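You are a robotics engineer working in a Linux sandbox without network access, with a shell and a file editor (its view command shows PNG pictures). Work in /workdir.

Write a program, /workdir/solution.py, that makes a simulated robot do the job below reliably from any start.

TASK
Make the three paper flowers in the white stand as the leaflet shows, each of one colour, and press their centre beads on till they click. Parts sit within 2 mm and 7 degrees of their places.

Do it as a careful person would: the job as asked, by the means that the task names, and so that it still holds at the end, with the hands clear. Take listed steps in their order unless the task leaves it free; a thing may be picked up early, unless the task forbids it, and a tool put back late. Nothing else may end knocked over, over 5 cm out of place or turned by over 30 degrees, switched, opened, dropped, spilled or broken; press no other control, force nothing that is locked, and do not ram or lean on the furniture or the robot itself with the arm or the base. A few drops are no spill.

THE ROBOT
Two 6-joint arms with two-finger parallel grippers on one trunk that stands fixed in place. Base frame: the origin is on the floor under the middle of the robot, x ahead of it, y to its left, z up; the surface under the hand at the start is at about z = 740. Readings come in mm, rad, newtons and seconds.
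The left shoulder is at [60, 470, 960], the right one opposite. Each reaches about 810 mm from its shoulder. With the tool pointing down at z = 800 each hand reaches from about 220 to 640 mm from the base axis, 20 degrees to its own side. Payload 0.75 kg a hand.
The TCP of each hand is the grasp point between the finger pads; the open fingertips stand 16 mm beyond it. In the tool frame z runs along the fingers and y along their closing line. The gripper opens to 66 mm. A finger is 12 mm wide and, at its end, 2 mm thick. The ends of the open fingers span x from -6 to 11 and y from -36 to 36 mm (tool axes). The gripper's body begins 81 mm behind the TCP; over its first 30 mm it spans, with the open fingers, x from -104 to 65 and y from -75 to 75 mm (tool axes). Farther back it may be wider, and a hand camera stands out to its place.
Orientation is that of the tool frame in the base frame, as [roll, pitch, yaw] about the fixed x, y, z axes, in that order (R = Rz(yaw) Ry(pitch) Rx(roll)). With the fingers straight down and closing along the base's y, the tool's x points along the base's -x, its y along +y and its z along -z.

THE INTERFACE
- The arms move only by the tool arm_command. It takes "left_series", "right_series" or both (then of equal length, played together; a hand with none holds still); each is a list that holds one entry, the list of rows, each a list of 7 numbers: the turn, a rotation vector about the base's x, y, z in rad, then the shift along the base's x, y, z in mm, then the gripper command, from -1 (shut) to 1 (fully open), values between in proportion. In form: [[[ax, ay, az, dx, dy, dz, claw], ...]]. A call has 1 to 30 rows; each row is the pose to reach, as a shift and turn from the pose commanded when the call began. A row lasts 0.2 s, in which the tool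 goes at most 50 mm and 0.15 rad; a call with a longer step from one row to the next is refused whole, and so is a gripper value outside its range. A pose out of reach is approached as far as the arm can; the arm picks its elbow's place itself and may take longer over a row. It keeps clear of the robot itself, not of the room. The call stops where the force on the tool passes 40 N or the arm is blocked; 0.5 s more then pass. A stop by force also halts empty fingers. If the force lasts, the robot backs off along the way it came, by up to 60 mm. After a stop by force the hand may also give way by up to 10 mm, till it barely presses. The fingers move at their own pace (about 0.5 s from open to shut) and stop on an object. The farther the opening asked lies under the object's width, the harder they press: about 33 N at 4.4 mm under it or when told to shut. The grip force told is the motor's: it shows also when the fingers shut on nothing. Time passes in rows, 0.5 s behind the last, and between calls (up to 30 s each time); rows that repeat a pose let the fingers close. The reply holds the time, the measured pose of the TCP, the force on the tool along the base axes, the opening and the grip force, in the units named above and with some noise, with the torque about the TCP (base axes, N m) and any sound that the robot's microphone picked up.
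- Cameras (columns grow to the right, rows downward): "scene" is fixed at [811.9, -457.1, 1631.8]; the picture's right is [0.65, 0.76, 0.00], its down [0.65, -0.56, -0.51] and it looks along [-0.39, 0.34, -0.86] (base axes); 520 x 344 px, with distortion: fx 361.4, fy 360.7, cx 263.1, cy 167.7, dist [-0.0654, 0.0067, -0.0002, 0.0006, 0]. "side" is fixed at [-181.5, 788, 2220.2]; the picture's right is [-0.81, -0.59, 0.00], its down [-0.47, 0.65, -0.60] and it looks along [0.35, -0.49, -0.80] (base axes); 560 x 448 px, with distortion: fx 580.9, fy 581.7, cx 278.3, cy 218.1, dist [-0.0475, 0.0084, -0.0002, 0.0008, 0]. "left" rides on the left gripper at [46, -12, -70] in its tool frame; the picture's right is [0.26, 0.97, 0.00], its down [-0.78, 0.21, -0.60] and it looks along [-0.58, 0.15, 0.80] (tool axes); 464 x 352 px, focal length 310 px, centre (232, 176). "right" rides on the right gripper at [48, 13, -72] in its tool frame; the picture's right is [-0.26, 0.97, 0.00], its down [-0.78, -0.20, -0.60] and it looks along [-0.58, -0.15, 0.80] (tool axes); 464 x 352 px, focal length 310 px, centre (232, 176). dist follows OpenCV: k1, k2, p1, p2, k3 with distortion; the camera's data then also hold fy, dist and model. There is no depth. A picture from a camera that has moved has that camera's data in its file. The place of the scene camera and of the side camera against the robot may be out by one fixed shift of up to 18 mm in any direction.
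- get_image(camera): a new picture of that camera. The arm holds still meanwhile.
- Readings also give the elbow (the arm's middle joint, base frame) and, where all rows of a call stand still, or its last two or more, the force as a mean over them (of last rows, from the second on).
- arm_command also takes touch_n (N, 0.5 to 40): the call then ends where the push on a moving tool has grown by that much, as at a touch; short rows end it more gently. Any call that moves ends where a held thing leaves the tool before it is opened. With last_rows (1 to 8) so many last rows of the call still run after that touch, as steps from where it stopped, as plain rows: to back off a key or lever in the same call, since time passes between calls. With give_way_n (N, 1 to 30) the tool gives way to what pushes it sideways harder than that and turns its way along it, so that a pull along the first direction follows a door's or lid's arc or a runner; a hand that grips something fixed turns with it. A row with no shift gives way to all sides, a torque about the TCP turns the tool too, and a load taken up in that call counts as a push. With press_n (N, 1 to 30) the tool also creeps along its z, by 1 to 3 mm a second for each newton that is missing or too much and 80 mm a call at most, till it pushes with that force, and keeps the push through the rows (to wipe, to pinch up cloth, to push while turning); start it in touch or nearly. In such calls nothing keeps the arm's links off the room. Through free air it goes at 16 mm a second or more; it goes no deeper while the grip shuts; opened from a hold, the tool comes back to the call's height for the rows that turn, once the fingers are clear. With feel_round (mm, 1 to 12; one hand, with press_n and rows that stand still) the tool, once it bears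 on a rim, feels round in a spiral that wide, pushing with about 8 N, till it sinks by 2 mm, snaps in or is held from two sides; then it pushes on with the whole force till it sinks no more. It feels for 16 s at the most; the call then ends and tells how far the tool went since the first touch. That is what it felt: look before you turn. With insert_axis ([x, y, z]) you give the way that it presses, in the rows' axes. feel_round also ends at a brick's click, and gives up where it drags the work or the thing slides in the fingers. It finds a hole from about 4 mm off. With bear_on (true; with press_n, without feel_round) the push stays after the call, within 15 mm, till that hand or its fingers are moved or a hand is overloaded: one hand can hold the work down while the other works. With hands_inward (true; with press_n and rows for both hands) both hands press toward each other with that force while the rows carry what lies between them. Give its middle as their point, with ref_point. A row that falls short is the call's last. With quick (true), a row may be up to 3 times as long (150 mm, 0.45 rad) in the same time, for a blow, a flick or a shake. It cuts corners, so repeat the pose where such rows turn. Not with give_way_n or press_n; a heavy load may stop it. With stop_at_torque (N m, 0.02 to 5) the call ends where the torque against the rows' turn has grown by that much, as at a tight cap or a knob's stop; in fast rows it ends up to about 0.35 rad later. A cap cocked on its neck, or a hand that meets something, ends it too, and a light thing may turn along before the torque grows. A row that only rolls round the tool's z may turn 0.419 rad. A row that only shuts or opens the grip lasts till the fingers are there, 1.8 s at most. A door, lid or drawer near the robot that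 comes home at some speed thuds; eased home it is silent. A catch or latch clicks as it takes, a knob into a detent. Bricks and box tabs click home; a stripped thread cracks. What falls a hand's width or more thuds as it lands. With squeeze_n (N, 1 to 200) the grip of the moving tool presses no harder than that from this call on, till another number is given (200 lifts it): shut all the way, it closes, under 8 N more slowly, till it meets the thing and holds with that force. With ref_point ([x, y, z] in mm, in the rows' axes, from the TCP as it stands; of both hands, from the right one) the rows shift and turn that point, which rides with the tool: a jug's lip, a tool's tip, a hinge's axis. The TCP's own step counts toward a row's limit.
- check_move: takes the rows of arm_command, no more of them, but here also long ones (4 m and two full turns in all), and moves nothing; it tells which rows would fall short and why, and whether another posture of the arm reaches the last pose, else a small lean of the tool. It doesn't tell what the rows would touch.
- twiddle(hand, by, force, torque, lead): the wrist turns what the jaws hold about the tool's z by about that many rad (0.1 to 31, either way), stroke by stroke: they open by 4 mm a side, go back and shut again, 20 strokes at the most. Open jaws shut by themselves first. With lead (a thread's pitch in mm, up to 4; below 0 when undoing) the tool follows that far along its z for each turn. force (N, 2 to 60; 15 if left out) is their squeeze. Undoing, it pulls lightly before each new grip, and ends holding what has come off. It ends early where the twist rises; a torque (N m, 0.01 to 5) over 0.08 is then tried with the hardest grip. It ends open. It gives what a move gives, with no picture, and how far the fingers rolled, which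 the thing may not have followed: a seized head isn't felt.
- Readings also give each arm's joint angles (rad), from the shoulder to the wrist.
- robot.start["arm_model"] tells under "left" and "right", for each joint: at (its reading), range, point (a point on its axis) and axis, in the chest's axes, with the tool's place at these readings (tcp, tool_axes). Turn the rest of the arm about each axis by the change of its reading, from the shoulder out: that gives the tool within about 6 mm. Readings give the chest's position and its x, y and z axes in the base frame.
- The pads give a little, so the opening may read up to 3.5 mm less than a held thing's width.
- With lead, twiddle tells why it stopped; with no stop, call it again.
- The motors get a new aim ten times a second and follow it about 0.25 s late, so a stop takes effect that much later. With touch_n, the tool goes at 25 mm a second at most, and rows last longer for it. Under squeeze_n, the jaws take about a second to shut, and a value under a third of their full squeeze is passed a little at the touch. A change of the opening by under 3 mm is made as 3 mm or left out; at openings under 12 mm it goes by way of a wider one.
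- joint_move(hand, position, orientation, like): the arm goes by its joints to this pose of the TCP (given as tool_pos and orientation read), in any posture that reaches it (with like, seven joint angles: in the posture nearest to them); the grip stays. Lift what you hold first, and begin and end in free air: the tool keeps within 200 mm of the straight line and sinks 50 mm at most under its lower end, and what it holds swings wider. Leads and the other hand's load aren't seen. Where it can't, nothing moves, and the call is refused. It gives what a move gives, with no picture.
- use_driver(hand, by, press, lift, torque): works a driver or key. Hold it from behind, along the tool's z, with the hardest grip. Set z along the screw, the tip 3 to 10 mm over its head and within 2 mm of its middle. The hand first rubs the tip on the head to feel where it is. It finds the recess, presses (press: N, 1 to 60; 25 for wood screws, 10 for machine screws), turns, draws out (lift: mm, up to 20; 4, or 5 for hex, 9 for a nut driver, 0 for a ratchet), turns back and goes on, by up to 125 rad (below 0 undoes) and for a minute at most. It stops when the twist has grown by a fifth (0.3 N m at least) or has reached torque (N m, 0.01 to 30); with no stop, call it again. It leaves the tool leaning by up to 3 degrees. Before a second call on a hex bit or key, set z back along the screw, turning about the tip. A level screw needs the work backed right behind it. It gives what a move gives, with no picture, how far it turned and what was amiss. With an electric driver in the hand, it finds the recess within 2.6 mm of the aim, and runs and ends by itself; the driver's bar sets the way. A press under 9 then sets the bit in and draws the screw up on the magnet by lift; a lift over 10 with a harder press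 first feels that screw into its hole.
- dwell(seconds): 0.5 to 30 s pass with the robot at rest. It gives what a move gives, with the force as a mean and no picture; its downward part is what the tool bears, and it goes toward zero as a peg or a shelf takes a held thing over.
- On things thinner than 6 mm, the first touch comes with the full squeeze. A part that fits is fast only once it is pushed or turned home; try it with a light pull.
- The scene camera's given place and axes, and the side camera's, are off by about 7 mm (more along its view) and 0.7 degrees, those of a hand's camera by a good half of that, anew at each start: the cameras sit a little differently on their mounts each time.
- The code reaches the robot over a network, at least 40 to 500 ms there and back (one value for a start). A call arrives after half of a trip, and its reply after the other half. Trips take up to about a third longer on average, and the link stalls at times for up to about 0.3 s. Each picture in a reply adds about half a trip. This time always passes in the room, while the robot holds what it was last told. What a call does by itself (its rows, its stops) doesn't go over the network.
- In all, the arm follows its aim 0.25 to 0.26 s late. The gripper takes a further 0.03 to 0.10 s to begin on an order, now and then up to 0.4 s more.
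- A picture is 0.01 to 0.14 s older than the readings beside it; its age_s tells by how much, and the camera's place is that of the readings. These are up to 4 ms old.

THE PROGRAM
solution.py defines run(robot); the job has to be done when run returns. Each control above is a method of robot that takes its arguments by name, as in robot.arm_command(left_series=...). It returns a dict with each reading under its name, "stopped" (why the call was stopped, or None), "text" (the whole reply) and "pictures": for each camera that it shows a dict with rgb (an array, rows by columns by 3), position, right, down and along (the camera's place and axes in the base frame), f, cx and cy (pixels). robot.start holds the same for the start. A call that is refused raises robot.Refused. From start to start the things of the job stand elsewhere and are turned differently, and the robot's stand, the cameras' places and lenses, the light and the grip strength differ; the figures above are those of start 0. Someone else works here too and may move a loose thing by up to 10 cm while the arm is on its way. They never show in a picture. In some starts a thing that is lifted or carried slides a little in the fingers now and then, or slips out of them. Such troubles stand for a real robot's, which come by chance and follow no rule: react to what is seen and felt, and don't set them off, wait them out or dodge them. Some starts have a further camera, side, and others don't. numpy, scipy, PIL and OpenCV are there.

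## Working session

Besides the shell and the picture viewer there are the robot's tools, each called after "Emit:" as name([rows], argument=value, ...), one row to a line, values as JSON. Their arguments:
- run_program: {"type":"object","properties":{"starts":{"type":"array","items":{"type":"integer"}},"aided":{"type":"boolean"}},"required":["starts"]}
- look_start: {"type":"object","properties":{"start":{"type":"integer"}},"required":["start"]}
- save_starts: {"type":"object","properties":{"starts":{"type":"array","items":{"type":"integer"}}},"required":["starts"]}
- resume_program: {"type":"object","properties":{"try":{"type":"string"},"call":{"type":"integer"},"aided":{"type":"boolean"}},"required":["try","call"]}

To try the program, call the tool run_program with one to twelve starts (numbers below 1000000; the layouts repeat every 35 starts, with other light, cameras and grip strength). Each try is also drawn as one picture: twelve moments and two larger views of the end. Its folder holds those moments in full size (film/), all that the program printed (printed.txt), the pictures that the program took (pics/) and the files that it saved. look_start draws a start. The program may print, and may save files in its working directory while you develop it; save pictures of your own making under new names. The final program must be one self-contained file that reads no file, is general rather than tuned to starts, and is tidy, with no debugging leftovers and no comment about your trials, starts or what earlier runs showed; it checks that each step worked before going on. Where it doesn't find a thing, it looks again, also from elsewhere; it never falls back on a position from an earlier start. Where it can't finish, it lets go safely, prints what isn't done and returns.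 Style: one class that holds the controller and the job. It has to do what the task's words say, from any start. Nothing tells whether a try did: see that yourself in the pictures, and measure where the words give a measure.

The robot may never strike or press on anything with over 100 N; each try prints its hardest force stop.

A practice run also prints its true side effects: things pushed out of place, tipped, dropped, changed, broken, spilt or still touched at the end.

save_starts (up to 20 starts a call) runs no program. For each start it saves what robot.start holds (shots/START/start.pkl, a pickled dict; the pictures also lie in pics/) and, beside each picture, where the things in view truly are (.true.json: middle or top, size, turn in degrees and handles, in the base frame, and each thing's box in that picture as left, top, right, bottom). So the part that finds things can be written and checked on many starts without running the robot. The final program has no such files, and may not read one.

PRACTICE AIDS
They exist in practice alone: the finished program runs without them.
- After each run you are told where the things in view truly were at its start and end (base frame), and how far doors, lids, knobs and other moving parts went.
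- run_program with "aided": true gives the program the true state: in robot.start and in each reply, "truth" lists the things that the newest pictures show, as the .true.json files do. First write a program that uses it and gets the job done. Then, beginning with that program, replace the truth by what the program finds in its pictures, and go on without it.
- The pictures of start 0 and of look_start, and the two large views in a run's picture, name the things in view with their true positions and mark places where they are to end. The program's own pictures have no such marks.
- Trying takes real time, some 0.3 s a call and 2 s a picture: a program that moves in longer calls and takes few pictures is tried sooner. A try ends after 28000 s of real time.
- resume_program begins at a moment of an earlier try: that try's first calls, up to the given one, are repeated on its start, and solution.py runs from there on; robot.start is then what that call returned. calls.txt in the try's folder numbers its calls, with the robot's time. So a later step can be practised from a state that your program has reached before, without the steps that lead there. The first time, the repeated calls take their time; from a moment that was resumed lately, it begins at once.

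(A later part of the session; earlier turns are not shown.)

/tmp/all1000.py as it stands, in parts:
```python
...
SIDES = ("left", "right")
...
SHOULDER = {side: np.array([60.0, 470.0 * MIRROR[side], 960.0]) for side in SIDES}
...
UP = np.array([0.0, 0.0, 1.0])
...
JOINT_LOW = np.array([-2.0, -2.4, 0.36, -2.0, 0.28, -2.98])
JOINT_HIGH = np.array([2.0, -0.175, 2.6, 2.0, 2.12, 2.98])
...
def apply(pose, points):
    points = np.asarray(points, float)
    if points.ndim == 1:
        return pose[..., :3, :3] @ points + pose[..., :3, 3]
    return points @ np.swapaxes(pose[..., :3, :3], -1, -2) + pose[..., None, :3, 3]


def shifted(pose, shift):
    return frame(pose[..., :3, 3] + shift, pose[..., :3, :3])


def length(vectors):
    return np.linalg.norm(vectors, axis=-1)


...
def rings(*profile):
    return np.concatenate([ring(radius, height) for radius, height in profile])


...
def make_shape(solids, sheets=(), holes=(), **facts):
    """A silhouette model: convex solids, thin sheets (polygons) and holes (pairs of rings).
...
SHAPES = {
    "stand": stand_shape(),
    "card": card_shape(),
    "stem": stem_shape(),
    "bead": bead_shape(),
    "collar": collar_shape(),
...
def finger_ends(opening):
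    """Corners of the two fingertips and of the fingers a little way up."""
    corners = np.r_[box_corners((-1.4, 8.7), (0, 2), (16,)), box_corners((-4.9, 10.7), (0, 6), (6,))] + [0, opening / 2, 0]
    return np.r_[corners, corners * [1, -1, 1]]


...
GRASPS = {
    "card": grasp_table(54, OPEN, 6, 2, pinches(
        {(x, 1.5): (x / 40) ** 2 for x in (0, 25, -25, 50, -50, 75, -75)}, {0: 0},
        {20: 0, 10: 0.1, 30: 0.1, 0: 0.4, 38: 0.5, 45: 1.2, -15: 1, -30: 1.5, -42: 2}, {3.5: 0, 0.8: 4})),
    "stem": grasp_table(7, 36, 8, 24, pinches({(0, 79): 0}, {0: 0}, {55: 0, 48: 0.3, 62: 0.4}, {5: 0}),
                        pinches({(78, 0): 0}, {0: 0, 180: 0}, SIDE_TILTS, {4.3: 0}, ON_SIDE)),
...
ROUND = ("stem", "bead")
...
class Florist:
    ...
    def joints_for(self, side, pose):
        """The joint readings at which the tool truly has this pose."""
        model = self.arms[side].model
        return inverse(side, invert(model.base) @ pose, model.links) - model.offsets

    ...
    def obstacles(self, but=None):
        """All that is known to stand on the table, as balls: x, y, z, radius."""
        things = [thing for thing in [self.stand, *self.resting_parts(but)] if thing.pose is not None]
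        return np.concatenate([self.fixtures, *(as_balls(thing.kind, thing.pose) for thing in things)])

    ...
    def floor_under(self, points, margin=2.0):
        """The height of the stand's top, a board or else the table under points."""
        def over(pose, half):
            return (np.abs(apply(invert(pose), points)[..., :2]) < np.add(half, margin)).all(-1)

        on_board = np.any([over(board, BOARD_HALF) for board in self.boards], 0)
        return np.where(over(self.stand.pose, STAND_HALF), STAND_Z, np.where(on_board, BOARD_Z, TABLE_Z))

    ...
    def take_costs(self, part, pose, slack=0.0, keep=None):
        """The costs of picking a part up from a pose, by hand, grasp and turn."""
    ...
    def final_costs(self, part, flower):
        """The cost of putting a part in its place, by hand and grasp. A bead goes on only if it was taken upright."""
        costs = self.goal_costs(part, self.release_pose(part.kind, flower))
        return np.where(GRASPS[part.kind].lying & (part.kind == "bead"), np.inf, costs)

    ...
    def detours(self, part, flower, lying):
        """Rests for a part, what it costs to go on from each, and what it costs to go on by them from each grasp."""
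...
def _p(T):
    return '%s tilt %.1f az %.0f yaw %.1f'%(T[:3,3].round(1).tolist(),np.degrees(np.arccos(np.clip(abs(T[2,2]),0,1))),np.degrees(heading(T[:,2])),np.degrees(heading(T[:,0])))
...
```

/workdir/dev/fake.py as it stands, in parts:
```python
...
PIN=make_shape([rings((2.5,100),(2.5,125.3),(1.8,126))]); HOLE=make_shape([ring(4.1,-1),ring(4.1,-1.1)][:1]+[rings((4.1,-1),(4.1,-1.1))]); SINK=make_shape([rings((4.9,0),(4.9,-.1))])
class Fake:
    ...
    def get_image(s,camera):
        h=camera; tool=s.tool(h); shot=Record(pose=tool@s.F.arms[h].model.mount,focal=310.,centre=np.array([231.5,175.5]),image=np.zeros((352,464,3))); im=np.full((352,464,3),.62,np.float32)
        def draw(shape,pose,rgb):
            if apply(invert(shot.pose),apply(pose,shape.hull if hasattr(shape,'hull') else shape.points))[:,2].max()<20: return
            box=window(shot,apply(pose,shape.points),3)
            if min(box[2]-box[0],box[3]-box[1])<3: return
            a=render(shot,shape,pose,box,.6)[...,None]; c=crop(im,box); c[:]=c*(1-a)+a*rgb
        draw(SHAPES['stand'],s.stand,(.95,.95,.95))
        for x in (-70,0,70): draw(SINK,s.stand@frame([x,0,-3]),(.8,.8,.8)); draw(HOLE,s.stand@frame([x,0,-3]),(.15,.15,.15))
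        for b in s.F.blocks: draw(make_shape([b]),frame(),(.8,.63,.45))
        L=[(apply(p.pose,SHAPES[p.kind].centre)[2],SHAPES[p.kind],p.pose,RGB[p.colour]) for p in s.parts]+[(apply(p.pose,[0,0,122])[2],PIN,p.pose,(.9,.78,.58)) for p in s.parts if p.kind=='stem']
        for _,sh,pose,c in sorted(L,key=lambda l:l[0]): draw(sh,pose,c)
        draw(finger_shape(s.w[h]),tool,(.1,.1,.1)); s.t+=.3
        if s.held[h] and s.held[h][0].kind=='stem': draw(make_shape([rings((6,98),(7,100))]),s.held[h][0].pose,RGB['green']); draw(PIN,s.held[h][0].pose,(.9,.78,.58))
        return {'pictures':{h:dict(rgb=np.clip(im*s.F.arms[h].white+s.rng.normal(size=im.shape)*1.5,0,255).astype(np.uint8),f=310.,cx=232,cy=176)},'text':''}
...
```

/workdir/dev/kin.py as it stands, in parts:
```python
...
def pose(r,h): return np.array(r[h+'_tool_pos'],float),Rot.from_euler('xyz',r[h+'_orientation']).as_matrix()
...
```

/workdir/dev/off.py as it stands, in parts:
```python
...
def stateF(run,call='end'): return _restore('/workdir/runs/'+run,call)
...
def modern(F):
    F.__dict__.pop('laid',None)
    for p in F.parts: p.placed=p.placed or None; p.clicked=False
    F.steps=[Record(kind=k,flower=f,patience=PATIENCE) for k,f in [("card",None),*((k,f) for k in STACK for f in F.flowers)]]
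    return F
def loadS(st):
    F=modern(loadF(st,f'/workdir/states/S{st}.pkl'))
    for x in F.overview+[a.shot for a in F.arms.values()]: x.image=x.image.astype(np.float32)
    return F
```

```bash
cd /workdir && tail -5 runs/fake0/trace.txt | cut -c1-150; time python3 dev/fake.py 0 1 0 2>&1 | tail -8 | cut -c1-200
```

```text
== call 548 t 809 bead yellow
   pic 147 call 549 right check_bead
bead clicked True
The three flowers are made.
calls 550 pics 148 clock 813.2000000000191 real s 44 cpu 44
Trouble: a green collar isn't seen.
Trouble: a green collar isn't seen.
Trouble: a green collar isn't seen.
Traceback (most recent call last):
calls 1023 pics 402 clock 1693.5000000001369 real s 78 cpu 78
placed 9
real	1m18.472s
user	1m17.298s
sys	0m1.015s
```

```bash
cd /workdir && grep -n -m1 -B22 -A8 "^Trouble" runs/fake0/trace.txt | cut -c1-150
```

```text
429-pin score 1.0
430-   FAKE on middle [-0.3, 0.1, 119.3] tilt 0.2 az 17 yaw 89.8
431-== call 311 t 474 middle pink
432-   pic 86 call 312 left close_views
433-pin score 1.0
434-lean pink [ 0.  -0.4  0. ]
435-petals middle pink spin -16.3 plain 0.01 False
436-   pic 87 call 314 left views_of
437-pin score 1.0
438-lean pink [ 0.  -0.4  0. ]
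439-petals middle pink spin 15.4 plain 0.01 False
440-travel left 930 2.0 201
441-   pic 88 call 316 left views_of
442-pin score 1.0
443-lean pink [-0.1 -0.4  0. ]
444-petals middle pink spin 12.0 plain 0.01 False
445-   pic 89 call 319 right views_of
446-   pic 90 call 321 right views_of
447-   pic 91 call 323 right views_of
448-   pic 92 call 326 right views_of
449-rim [12.9 22.6] 12.0
450-stand [451.5, -34.4, 787.0] tilt 0.0 az 0 yaw 93.0 True
451:Trouble: the middle cup isn't in its place.
452-== call 326 t 501 large pink
453-   pic 93 call 328 right views_of
454-pin score 1.0
455-lean pink [-0.  -0.6  0. ]
456-petals large pink spin 27.5 plain 0.01 True
457-travel right 980 3.1 600
458-   pic 94 call 332 right views_of
459-pin score 1.0
```

```bash
cd /workdir && python3 - <<'E'
s=open('dev/fake.py').read()
s=s.replace("for _,sh,pose,c in sorted(L,key=lambda l:l[0]): draw(sh,pose,c)","""for z,sh,pose,c in sorted(L,key=lambda l:l[0]):
            if hasattr(sh,'hub') and z>830: draw(make_shape([rings((.62*sh.radius,3),(.62*sh.radius,3.1))]),pose,np.multiply(c,.3))
            draw(sh,pose,np.multiply(c,{28.:.72,21.5:.86}.get(getattr(sh,'radius',0),1)))""")
s=s.replace("L=[(apply(p.pose,SHAPES[p.kind].centre)[2],","L=[(apply(p.pose,SHAPES[p.kind].centre)[2]+(2 if p.kind=='small' else 0),")
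s=s.replace("+[(apply(p.pose,[0,0,122])[2],PIN","+[(apply(p.pose,[0,0,124])[2],PIN")
open('dev/fake.py','w').write(s)
E
cat > dev/fakes.sh <<'E'
#!/bin/bash
cd /workdir
printf "%s\n" "$@" | xargs -P2 -I{} sh -c 'timeout 900 python3 dev/fake.py {} ${SEED:-1} ${RATE:-0} >/tmp/fk{}.txt 2>&1; echo "{}: $(grep -h -E "^(Trouble|Traceback|[A-Za-z]*Error|The three|calls)" runs/fake{}/trace.txt | sed "s/Trouble: //;s/ pics.*clock/ t/;s/\.[0-9]* real.*//" | uniq -c | sed "s/^ *1 //;s/^ *//" | tr "\n" " " | cut -c1-300) $(grep -c "FAKE touch" runs/fake{}/trace.txt) touches"'
E
dev/fakes.sh 0 2
```

```text
2: 12 the middle cup isn't on the pin. 22 the small cup isn't on the pin. calls 1042 t 1583  0 touches
0: 11 the middle cup isn't on the pin. 22 the small cup isn't on the pin. calls 1014 t 1488  0 touches
```

```bash
cd /workdir && cat > dev/r8.py <<'E'
exec(open('/workdir/dev/off.py').read())
import io,contextlib
for st in map(int,sys.argv[1:]):
    F=loadS(st)
    for p in F.parts:
        if p.pose is None: print(st,p.kind,p.colour,'unseen'); continue
        t=F.take_costs(p,p.pose).min(); t2=F.take_costs(p,p.pose,slack=.12).min() if t==np.inf else t
        if t>6: print(st,p.kind,p.colour,_p(p.pose),'cost',round(t,1),round(t2,1),'reach',[int(length(p.pose[:2,3]-SHOULDER[s][:2])) for s in SIDES],flush=True)
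E
ls states/S*.pkl | sed 's/.*S//;s/.pkl//' | sort -n | tr '\n' ' '; echo; ls states/S*.pkl | sed 's/.*S//;s/.pkl//' | sort -n | xargs -P2 -n4 python3 dev/r8.py
```

```text
0 2 3 4 5 6 7 8 9 10 11 12 13 14 15 16 17 18 19 22 23 24 25 26 27 28 29 30 31 32 33 34 
7 collar green [756.6, -329.7, 740.0] tilt 0.0 az 0 yaw 40.0 cost 7.0 7.0 reach [1060, 710]
3 bead brown [617.6, -125.1, 753.7] tilt 13.6 az 43 yaw -160.7 cost inf inf reach [815, 655]
8 bead brown [625.4, -370.0, 755.5] tilt 90.0 az -147 yaw -146.7 cost inf inf reach [1012, 574]
4 bead brown [420.8, -106.6, 753.2] tilt 6.3 az 103 yaw -68.7 cost inf inf reach [680, 512]
9 collar green [759.0, -301.8, 740.0] tilt 0.0 az 0 yaw 14.2 cost inf inf reach [1041, 718]
13 middle yellow [581.2, 10.9, 740.0] tilt 0.0 az 0 yaw 27.0 cost inf 3.5 reach [694, 709]
9 bead brown [614.5, -354.3, 755.5] tilt 90.0 az 16 yaw 16.1 cost inf inf reach [993, 566]
16 collar green [711.2, -217.7, 740.0] tilt 0.0 az 0 yaw 22.6 cost inf 1.3 reach [947, 698]
11 bead brown [577.7, -307.0, 755.5] tilt 90.0 az -140 yaw -140.2 cost inf inf reach [933, 542]
16 bead brown [645.2, -37.9, 755.1] tilt 19.4 az 34 yaw -141.2 cost inf inf reach [774, 727]
23 bead brown [324.7, -111.3, 747.5] tilt 90.0 az -54 yaw -54.1 cost inf inf reach [638, 445]
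23 bead brown [521.2, -301.0, 755.5] tilt 90.0 az -9 yaw -8.7 cost inf inf reach [898, 491]
28 bead brown [386.0, -63.8, 754.7] tilt 5.8 az 26 yaw -72.7 cost inf inf reach [625, 520]
30 collar green [759.4, -299.4, 740.0] tilt 0.0 az 0 yaw 35.2 cost inf inf reach [1039, 719]
33 bead brown [493.8, -104.2, 763.0] tilt 8.4 az 161 yaw -60.7 cost inf 0.4 reach [719, 567]
33 bead brown [570.9, -2.9, 747.5] tilt 90.0 az 23 yaw 22.9 cost inf inf reach [696, 692]
34 collar green [690.3, -229.6, 740.0] tilt 0.0 az 0 yaw 49.7 cost 6.2 6.2 reach [941, 674]
```

```bash
cd /workdir && sed -i 's/apply(p.pose,\[0,0,124\])\[2\],PIN/apply(p.pose,[0,0,150])[2],PIN/; s/(2 if p.kind==.small. else 0)/{"small":2,"bead":40}.get(p.kind,0)/' dev/fake.py && cat > dev/r9.py <<'E'
exec(open('/workdir/dev/off.py').read())
def why(F,p):
    table=GRASPS[p.kind]; ob=F.obstacles(but=p); us=table.lying==(p.kind in ROUND and p.pose[2,2]<.5); tools=(p.pose@table.symmetry@table.poses[us,None]).reshape(-1,4,4)
    for side in SIDES:
        J=F.joints_for(side,tools); J2=F.joints_for(side,shifted(tools,40*UP)); sp=np.minimum(*(np.minimum(j-JOINT_LOW,JOINT_HIGH-j) for j in (J,J2)))
        room=np.minimum(*(F.room(side,shifted(tools,u*UP),table.gape,ob,load=False) for u in (0,20))); ends=apply(tools,finger_ends(table.gape)); fl=(ends[...,2]-F.floor_under(ends)).min(-1)
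        lev=np.abs(tools[:,2,1])<.1
        sc=np.minimum(np.minimum(sp.min(1)*50,room),fl-.5)-100*~lev
        for k in np.argsort(-sc)[:2]:
            if sc[k]>-25: print('  ',side,_p(tools[k]),'joint',np.argmin(sp[k]),sp[k].min().round(2),'room',room[k].round(1),'floor',fl[k].round(1))
    d=length(ob[:,:3]-p.pose[:3,3])-ob[:,3]; print('   nearest',ob[np.argmin(d)].round(),d.min().round())
if __name__=='__main__':
    for st,kind,near in ((9,'collar',(759,-302)),(30,'collar',(759,-299)),(13,'middle',(581,11)),(8,'bead',(625,-370)),(9,'bead',(614,-354)),(11,'bead',(578,-307)),(23,'bead',(521,-301)),(23,'bead',(324,-111)),(33,'bead',(571,-3))):
        F=loadS(st); p=min((p for p in F.parts if p.kind==kind),key=lambda p:length(p.pose[:2,3]-near)); print(st,kind,_p(p.pose))
        for q in F.parts:
            if q.kind in('stem','card') and q is not p: q.pose=None
        why(F,p)
E
python3 dev/r9.py
```

```text
9 collar [759.0, -301.8, 740.0] tilt 0.0 az 0 yaw 14.2
   left [753.3, -307.5, 757.4] tilt 30.0 az 44 yaw 44.2 joint 2 -0.35 room 30.5 floor 2.8
   left [761.0, -309.7, 757.4] tilt 30.0 az 104 yaw 104.2 joint 2 -0.35 room 35.6 floor 2.8
   right [750.7, -299.5, 757.0] tilt 43.0 az -16 yaw -15.8 joint 1 -0.12 room 1.0 floor 4.3
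   right [751.3, -299.7, 755.5] tilt 43.0 az -16 yaw -15.8 joint 1 -0.13 room -0.5 floor 2.8
   nearest [ 742. -210.  759.   15.] 80.0
30 collar [759.4, -299.4, 740.0] tilt 0.0 az 0 yaw 35.2
   left [756.0, -306.7, 757.4] tilt 30.0 az 65 yaw 65.2 joint 2 -0.35 room 20.6 floor 2.8
   left [764.0, -306.0, 757.4] tilt 30.0 az 125 yaw 125.2 joint 2 -0.35 room 21.3 floor 2.8
   right [751.3, -300.2, 756.8] tilt 34.0 az 5 yaw 5.2 joint 1 -0.11 room -15.0 floor 2.8
   right [751.1, -300.2, 757.8] tilt 38.0 az 5 yaw 5.2 joint 1 -0.03 room -15.0 floor 4.3
   nearest [ 742. -227.  750.   15.] 60.0
13 middle [581.2, 10.9, 740.0] tilt 0.0 az 0 yaw 27.0
   left [574.6, 15.2, 762.6] tilt 30.0 az -33 yaw -33.0 joint 1 0.02 room -1.8 floor 8.0
   left [579.8, 17.6, 757.7] tilt 43.0 az -78 yaw -78.0 joint 1 -0.03 room -2.2 floor 5.0
   right [577.3, 4.9, 758.5] tilt 38.0 az 57 yaw 57.0 joint 1 0.01 room -4.5 floor 5.0
   right [576.7, 4.0, 761.5] tilt 38.0 az 57 yaw 57.0 joint 1 0.02 room -4.5 floor 8.0
   nearest [508.  13. 747.   4.] 69.0
8 bead [625.4, -370.0, 755.5] tilt 90.0 az -147 yaw -146.7
   left [611.0, -379.5, 762.4] tilt 50.0 az 33 yaw 33.3 joint 2 -0.37 room -10.3 floor 3.0
   left [616.5, -375.8, 769.2] tilt 33.0 az 33 yaw -146.7 joint 2 -0.37 room 3.6 floor 3.0
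   right [616.5, -375.8, 769.2] tilt 33.0 az 33 yaw -146.7 joint 4 0.14 room 3.6 floor 3.0
   right [610.3, -379.9, 765.3] tilt 32.0 az 33 yaw 33.3 joint 4 0.14 room 3.1 floor 3.0
   nearest [ 592. -386.  754.    7.] 30.0
9 bead [614.5, -354.3, 755.5] tilt 90.0 az 16 yaw 16.1
   left [625.2, -351.2, 769.1] tilt 22.0 az -164 yaw 16.1 joint 2 -0.35 room 21.1 floor 3.0
   left [626.5, -350.8, 767.9] tilt 50.0 az -164 yaw 16.1 joint 2 -0.35 room 14.4 floor 3.0
   right [617.4, -353.5, 766.5] tilt 20.0 az 16 yaw 16.1 joint 5 0.08 room 9.6 floor 3.0
   right [627.3, -350.6, 767.0] tilt 0.0 az 176 yaw -163.9 joint 1 0.13 room 19.4 floor 3.0
   nearest [ 596. -380.  754.    7.] 25.0
11 bead [577.7, -307.0, 755.5] tilt 90.0 az -140 yaw -140.2
   left [572.5, -311.3, 767.0] tilt 0.0 az -69 yaw -140.2 joint 2 -0.36 room 14.6 floor 3.0
   left [576.9, -307.7, 766.5] tilt 20.0 az -140 yaw -140.2 joint 2 -0.36 room -14.0 floor 3.0
   right [569.1, -314.1, 769.1] tilt 22.0 az 40 yaw -140.2 joint 4 0.21 room 9.8 floor 3.0
   right [570.7, -312.8, 769.1] tilt 22.0 az 40 yaw -140.2 joint 4 0.22 room 11.5 floor 3.0
   nearest [ 578. -276.  754.    2.] 29.0
23 bead [521.2, -301.0, 755.5] tilt 90.0 az -9 yaw -8.7
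   left [538.3, -303.7, 762.4] tilt 50.0 az 171 yaw 171.3 joint 2 -0.35 room -5.3 floor 3.0
   left [532.8, -302.8, 768.7] tilt 42.0 az 171 yaw -8.7 joint 2 -0.35 room -4.8 floor 3.0
   right [525.4, -301.7, 768.7] tilt 42.0 az -9 yaw 171.3 joint 4 0.14 room 1.6 floor 3.0
   right [526.4, -301.9, 769.2] tilt 33.0 az -9 yaw 171.3 joint 4 0.08 room 1.4 floor 3.0
   nearest [ 528. -332.  754.    7.] 25.0
23 bead [324.7, -111.3, 747.5] tilt 90.0 az -54 yaw -54.1
   left [325.3, -112.1, 758.5] tilt 20.0 az -54 yaw -54.1 joint 5 0.02 room 34.1 floor -5.0
   left [325.9, -112.9, 755.8] tilt 42.0 az -54 yaw -54.1 joint 4 -0.06 room 10.3 floor -5.0
   right [331.2, -120.3, 761.1] tilt 22.0 az 126 yaw -54.1 joint 4 0.48 room 31.9 floor -5.0
   right [332.0, -121.4, 759.9] tilt 50.0 az 126 yaw -54.1 joint 1 0.42 room -1.8 floor -5.0
   nearest [ 418. -155.  754.    2.] 101.0
33 bead [570.9, -2.9, 747.5] tilt 90.0 az 23 yaw 22.9
   left [586.8, 3.9, 754.4] tilt 50.0 az -157 yaw -157.1 joint 2 -0.37 room -15.0 floor 3.0
   left [573.7, -1.7, 758.5] tilt 20.0 az 23 yaw 22.9 joint 2 -0.37 room -4.5 floor 3.0
   right [574.2, -1.5, 759.9] tilt 50.0 az 23 yaw -157.1 joint 4 0.07 room -4.5 floor 3.0
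   right [574.8, -1.2, 760.7] tilt 42.0 az 23 yaw -157.1 joint 1 0.06 room -4.5 floor 3.0
   nearest [534. -19. 746.   2.] 38.0
```

```bash
cd /workdir && for f in runs/029_start*/trace.txt runs/028_start*/trace.txt; do awk -v f=$(echo $f | sed 's/runs.//;s/_start/:/;s/.trace.txt//') '/^   pic/{by=$NF} /^shut/{n++} /^load (collar|large|middle|small|bead|card) moved/{l=$0; gsub(/[\[\]]/," "); m=sqrt($4^2+$5^2+$6^2); t=sqrt($8^2+$9^2); if((m>2.2||t>5)&&by=="peek") printf "%s#%d %s (%s %s %s) t%.0f m%s; ", f,n,$2,$4,$5,$6,t,$12} /^load stem \(/{gsub(/[\[\],()]|array/," "); if(by=="peek"&&($5>2.5||$5<-2.5)) printf "%s#%d stem dz %s; ",f,n,$5} /has left the hand/{printf "%s#%d SLIP %s; ",f,n,$2} END{print ""}' $f; done | grep . | cut -c1-400; python3 - <<'E'
exec(open('/workdir/dev/r9.py').read().split("if __name__")[0])
F=stateF('029_start23',812); p=[p for p in F.parts if p.kind=='bead' and not p.placed][0]; print(_p(p.pose)); why(F,p); print(F.take_costs(p,p.pose).min(), F.take_costs(p,p.pose,slack=.12).min())
modern(F); d=F.detours(p,F.flowers[2],True); print(len(d.rests),np.round(d.onward,1)[:20],d.costs.min(1),F.final_costs(p,F.flowers[2]).min(1))
E
```

```text
029:0#5 collar (-0.3 3.7 -0.) t0 m0.012; 029:0#13 middle (-2.1 0.6 2.8) t9 m0.018; 
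029:14#11 middle (0.1 0.1 -3.) t0 m0.026; 029:14#20 bead (2. -1.2 -4.8) t13 m0.096; 
029:15#7 SLIP collar; 029:15#8 collar (2.8 -2. 0.) t0 m0.008; 
029:16#8 SLIP collar; 029:16#10 large (0.5 0.8 -3.7) t2 m0.017; 
029:19#13 middle (0. 0.2 2.7) t2 m0.035; 029:19#15 small (0.7 -0.3 3.) t5 m0.037; 
029:22#11 middle (1. 1.4 2.6) t11 m0.055; 
029:23#7 SLIP collar; 029:23#13 middle (-0.6 -0.1 2.) t5 m0.042; 
029:8#7 collar (4.6 9. 0.5) t43 m0.162; 029:8#10 SLIP collar; 029:8#11 SLIP large; 
[519.2, -305.2, 755.5] tilt 90.0 az -11 yaw -11.1
   left [536.1, -308.6, 762.4] tilt 50.0 az 169 yaw 168.9 joint 2 -0.35 room -11.0 floor 3.0
   left [530.7, -307.5, 768.7] tilt 42.0 az 169 yaw -11.1 joint 2 -0.35 room -6.6 floor 3.0
   right [523.4, -306.1, 768.7] tilt 42.0 az -11 yaw 168.9 joint 4 0.16 room -2.4 floor 3.0
   right [519.1, -305.2, 763.8] tilt 42.0 az -11 yaw -11.1 joint 4 0.16 room -2.6 floor 3.0
   nearest [ 528. -332.  754.    7.] 21.0
inf inf
100 [ 6.7 12.2  6.2  6.6  6.6 12.6  inf  6.2  5.9  5.8  5.9  5.9  6.1  6.3  6.1  6.1 19.9 19.7 17.6 17.6] [5.88 6.16] [0.78 0.95]
```

```bash
cd /workdir && ls src dev && wc -l src/*.py && cat dev/fakes.sh && (time dev/fakes.sh 0 2)
```

```text
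dev:
base.py
base2.py
cal1.pkl
cal1.py
cal2.py
cal3.py
e1.py
e10.py
e11.py
e12.py
e13.py
e14.py
e15.py
e2.py
e3.py
e4.py
e5.py
e6.py
e7.py
e8.py
e9.py
ed.py
fake.py
fakes.sh
full.py
gl.py
kin.py
lay.py
lg.py
mk.sh
mkstate.py
mont.py
off.py
p1.py
p2.py
p3.py
p4.py
p5.py
p6.py
plot.py
q1.py
q2.py
q3.py
q4.py
q5.py
q6.py
q7.py
q8.py
r1.py
r2.py
r3.py
r4.py
r5.py
r6.py
r7.py
r8.py
r9.py
rec.py
rect.py
shape.py
show.py
sum.py
survey.py
t1.py
t10.py
t11.py
t12.py
t13.py
t14.py
t15.py
t16.py
t17.py
t18.py
t19.py
t2.py
t20.py
t21.py
t22.py
t23.py
t24.py
t25.py
t26.py
t27.py
t3.py
t30.py
t31.py
t32.py
t33.py
t4.py
t5.py
t6.py
t7.py
t8.py
t9.py
tr.py
up.py
views.py
vis0.py
y1.py
y2.py
y3.py
y4.py
y5.py
y6.py
y7.py
z1.py
z2.py
z3.py
z4.py
z5.py
z6.py
z7.py
z8.py
z9.py

src:
a_geometry.py
b_shapes.py
c1_vision.py
c2_find.py
d_head.py
e_calib.py
f_move.py
g_stock.py
h_plan.py
i_skills.py
j_job.py
z_run.py
   198 src/a_geometry.py
   264 src/b_shapes.py
   214 src/c1_vision.py
   509 src/c2_find.py
    48 src/d_head.py
   148 src/e_calib.py
   229 src/f_move.py
   189 src/g_stock.py
   167 src/h_plan.py
   350 src/i_skills.py
   334 src/j_job.py
     4 src/z_run.py
  2654 total
#!/bin/bash
cd /workdir
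printf "%s\n" "$@" | xargs -P2 -I{} sh -c 'timeout 900 python3 dev/fake.py {} ${SEED:-1} ${RATE:-0} >/tmp/fk{}.txt 2>&1; echo "{}: $(grep -h -E "^(Trouble|Traceback|[A-Za-z]*Error|The three|calls)" runs/fake{}/trace.txt | sed "s/Trouble: //;s/ pics.*clock/ t/;s/\.[0-9]* real.*//" | uniq -c | sed "s/^ *1 //;s/^ *//" | tr "\n" " " | cut -c1-300) $(grep -c "FAKE touch" runs/fake{}/trace.txt) touches"'
2: The three flowers are made. calls 548 t 837  0 touches
0: The three flowers are made. calls 556 t 803  0 touches
real	0m41.761s
user	1m19.133s
sys	0m2.354s
```

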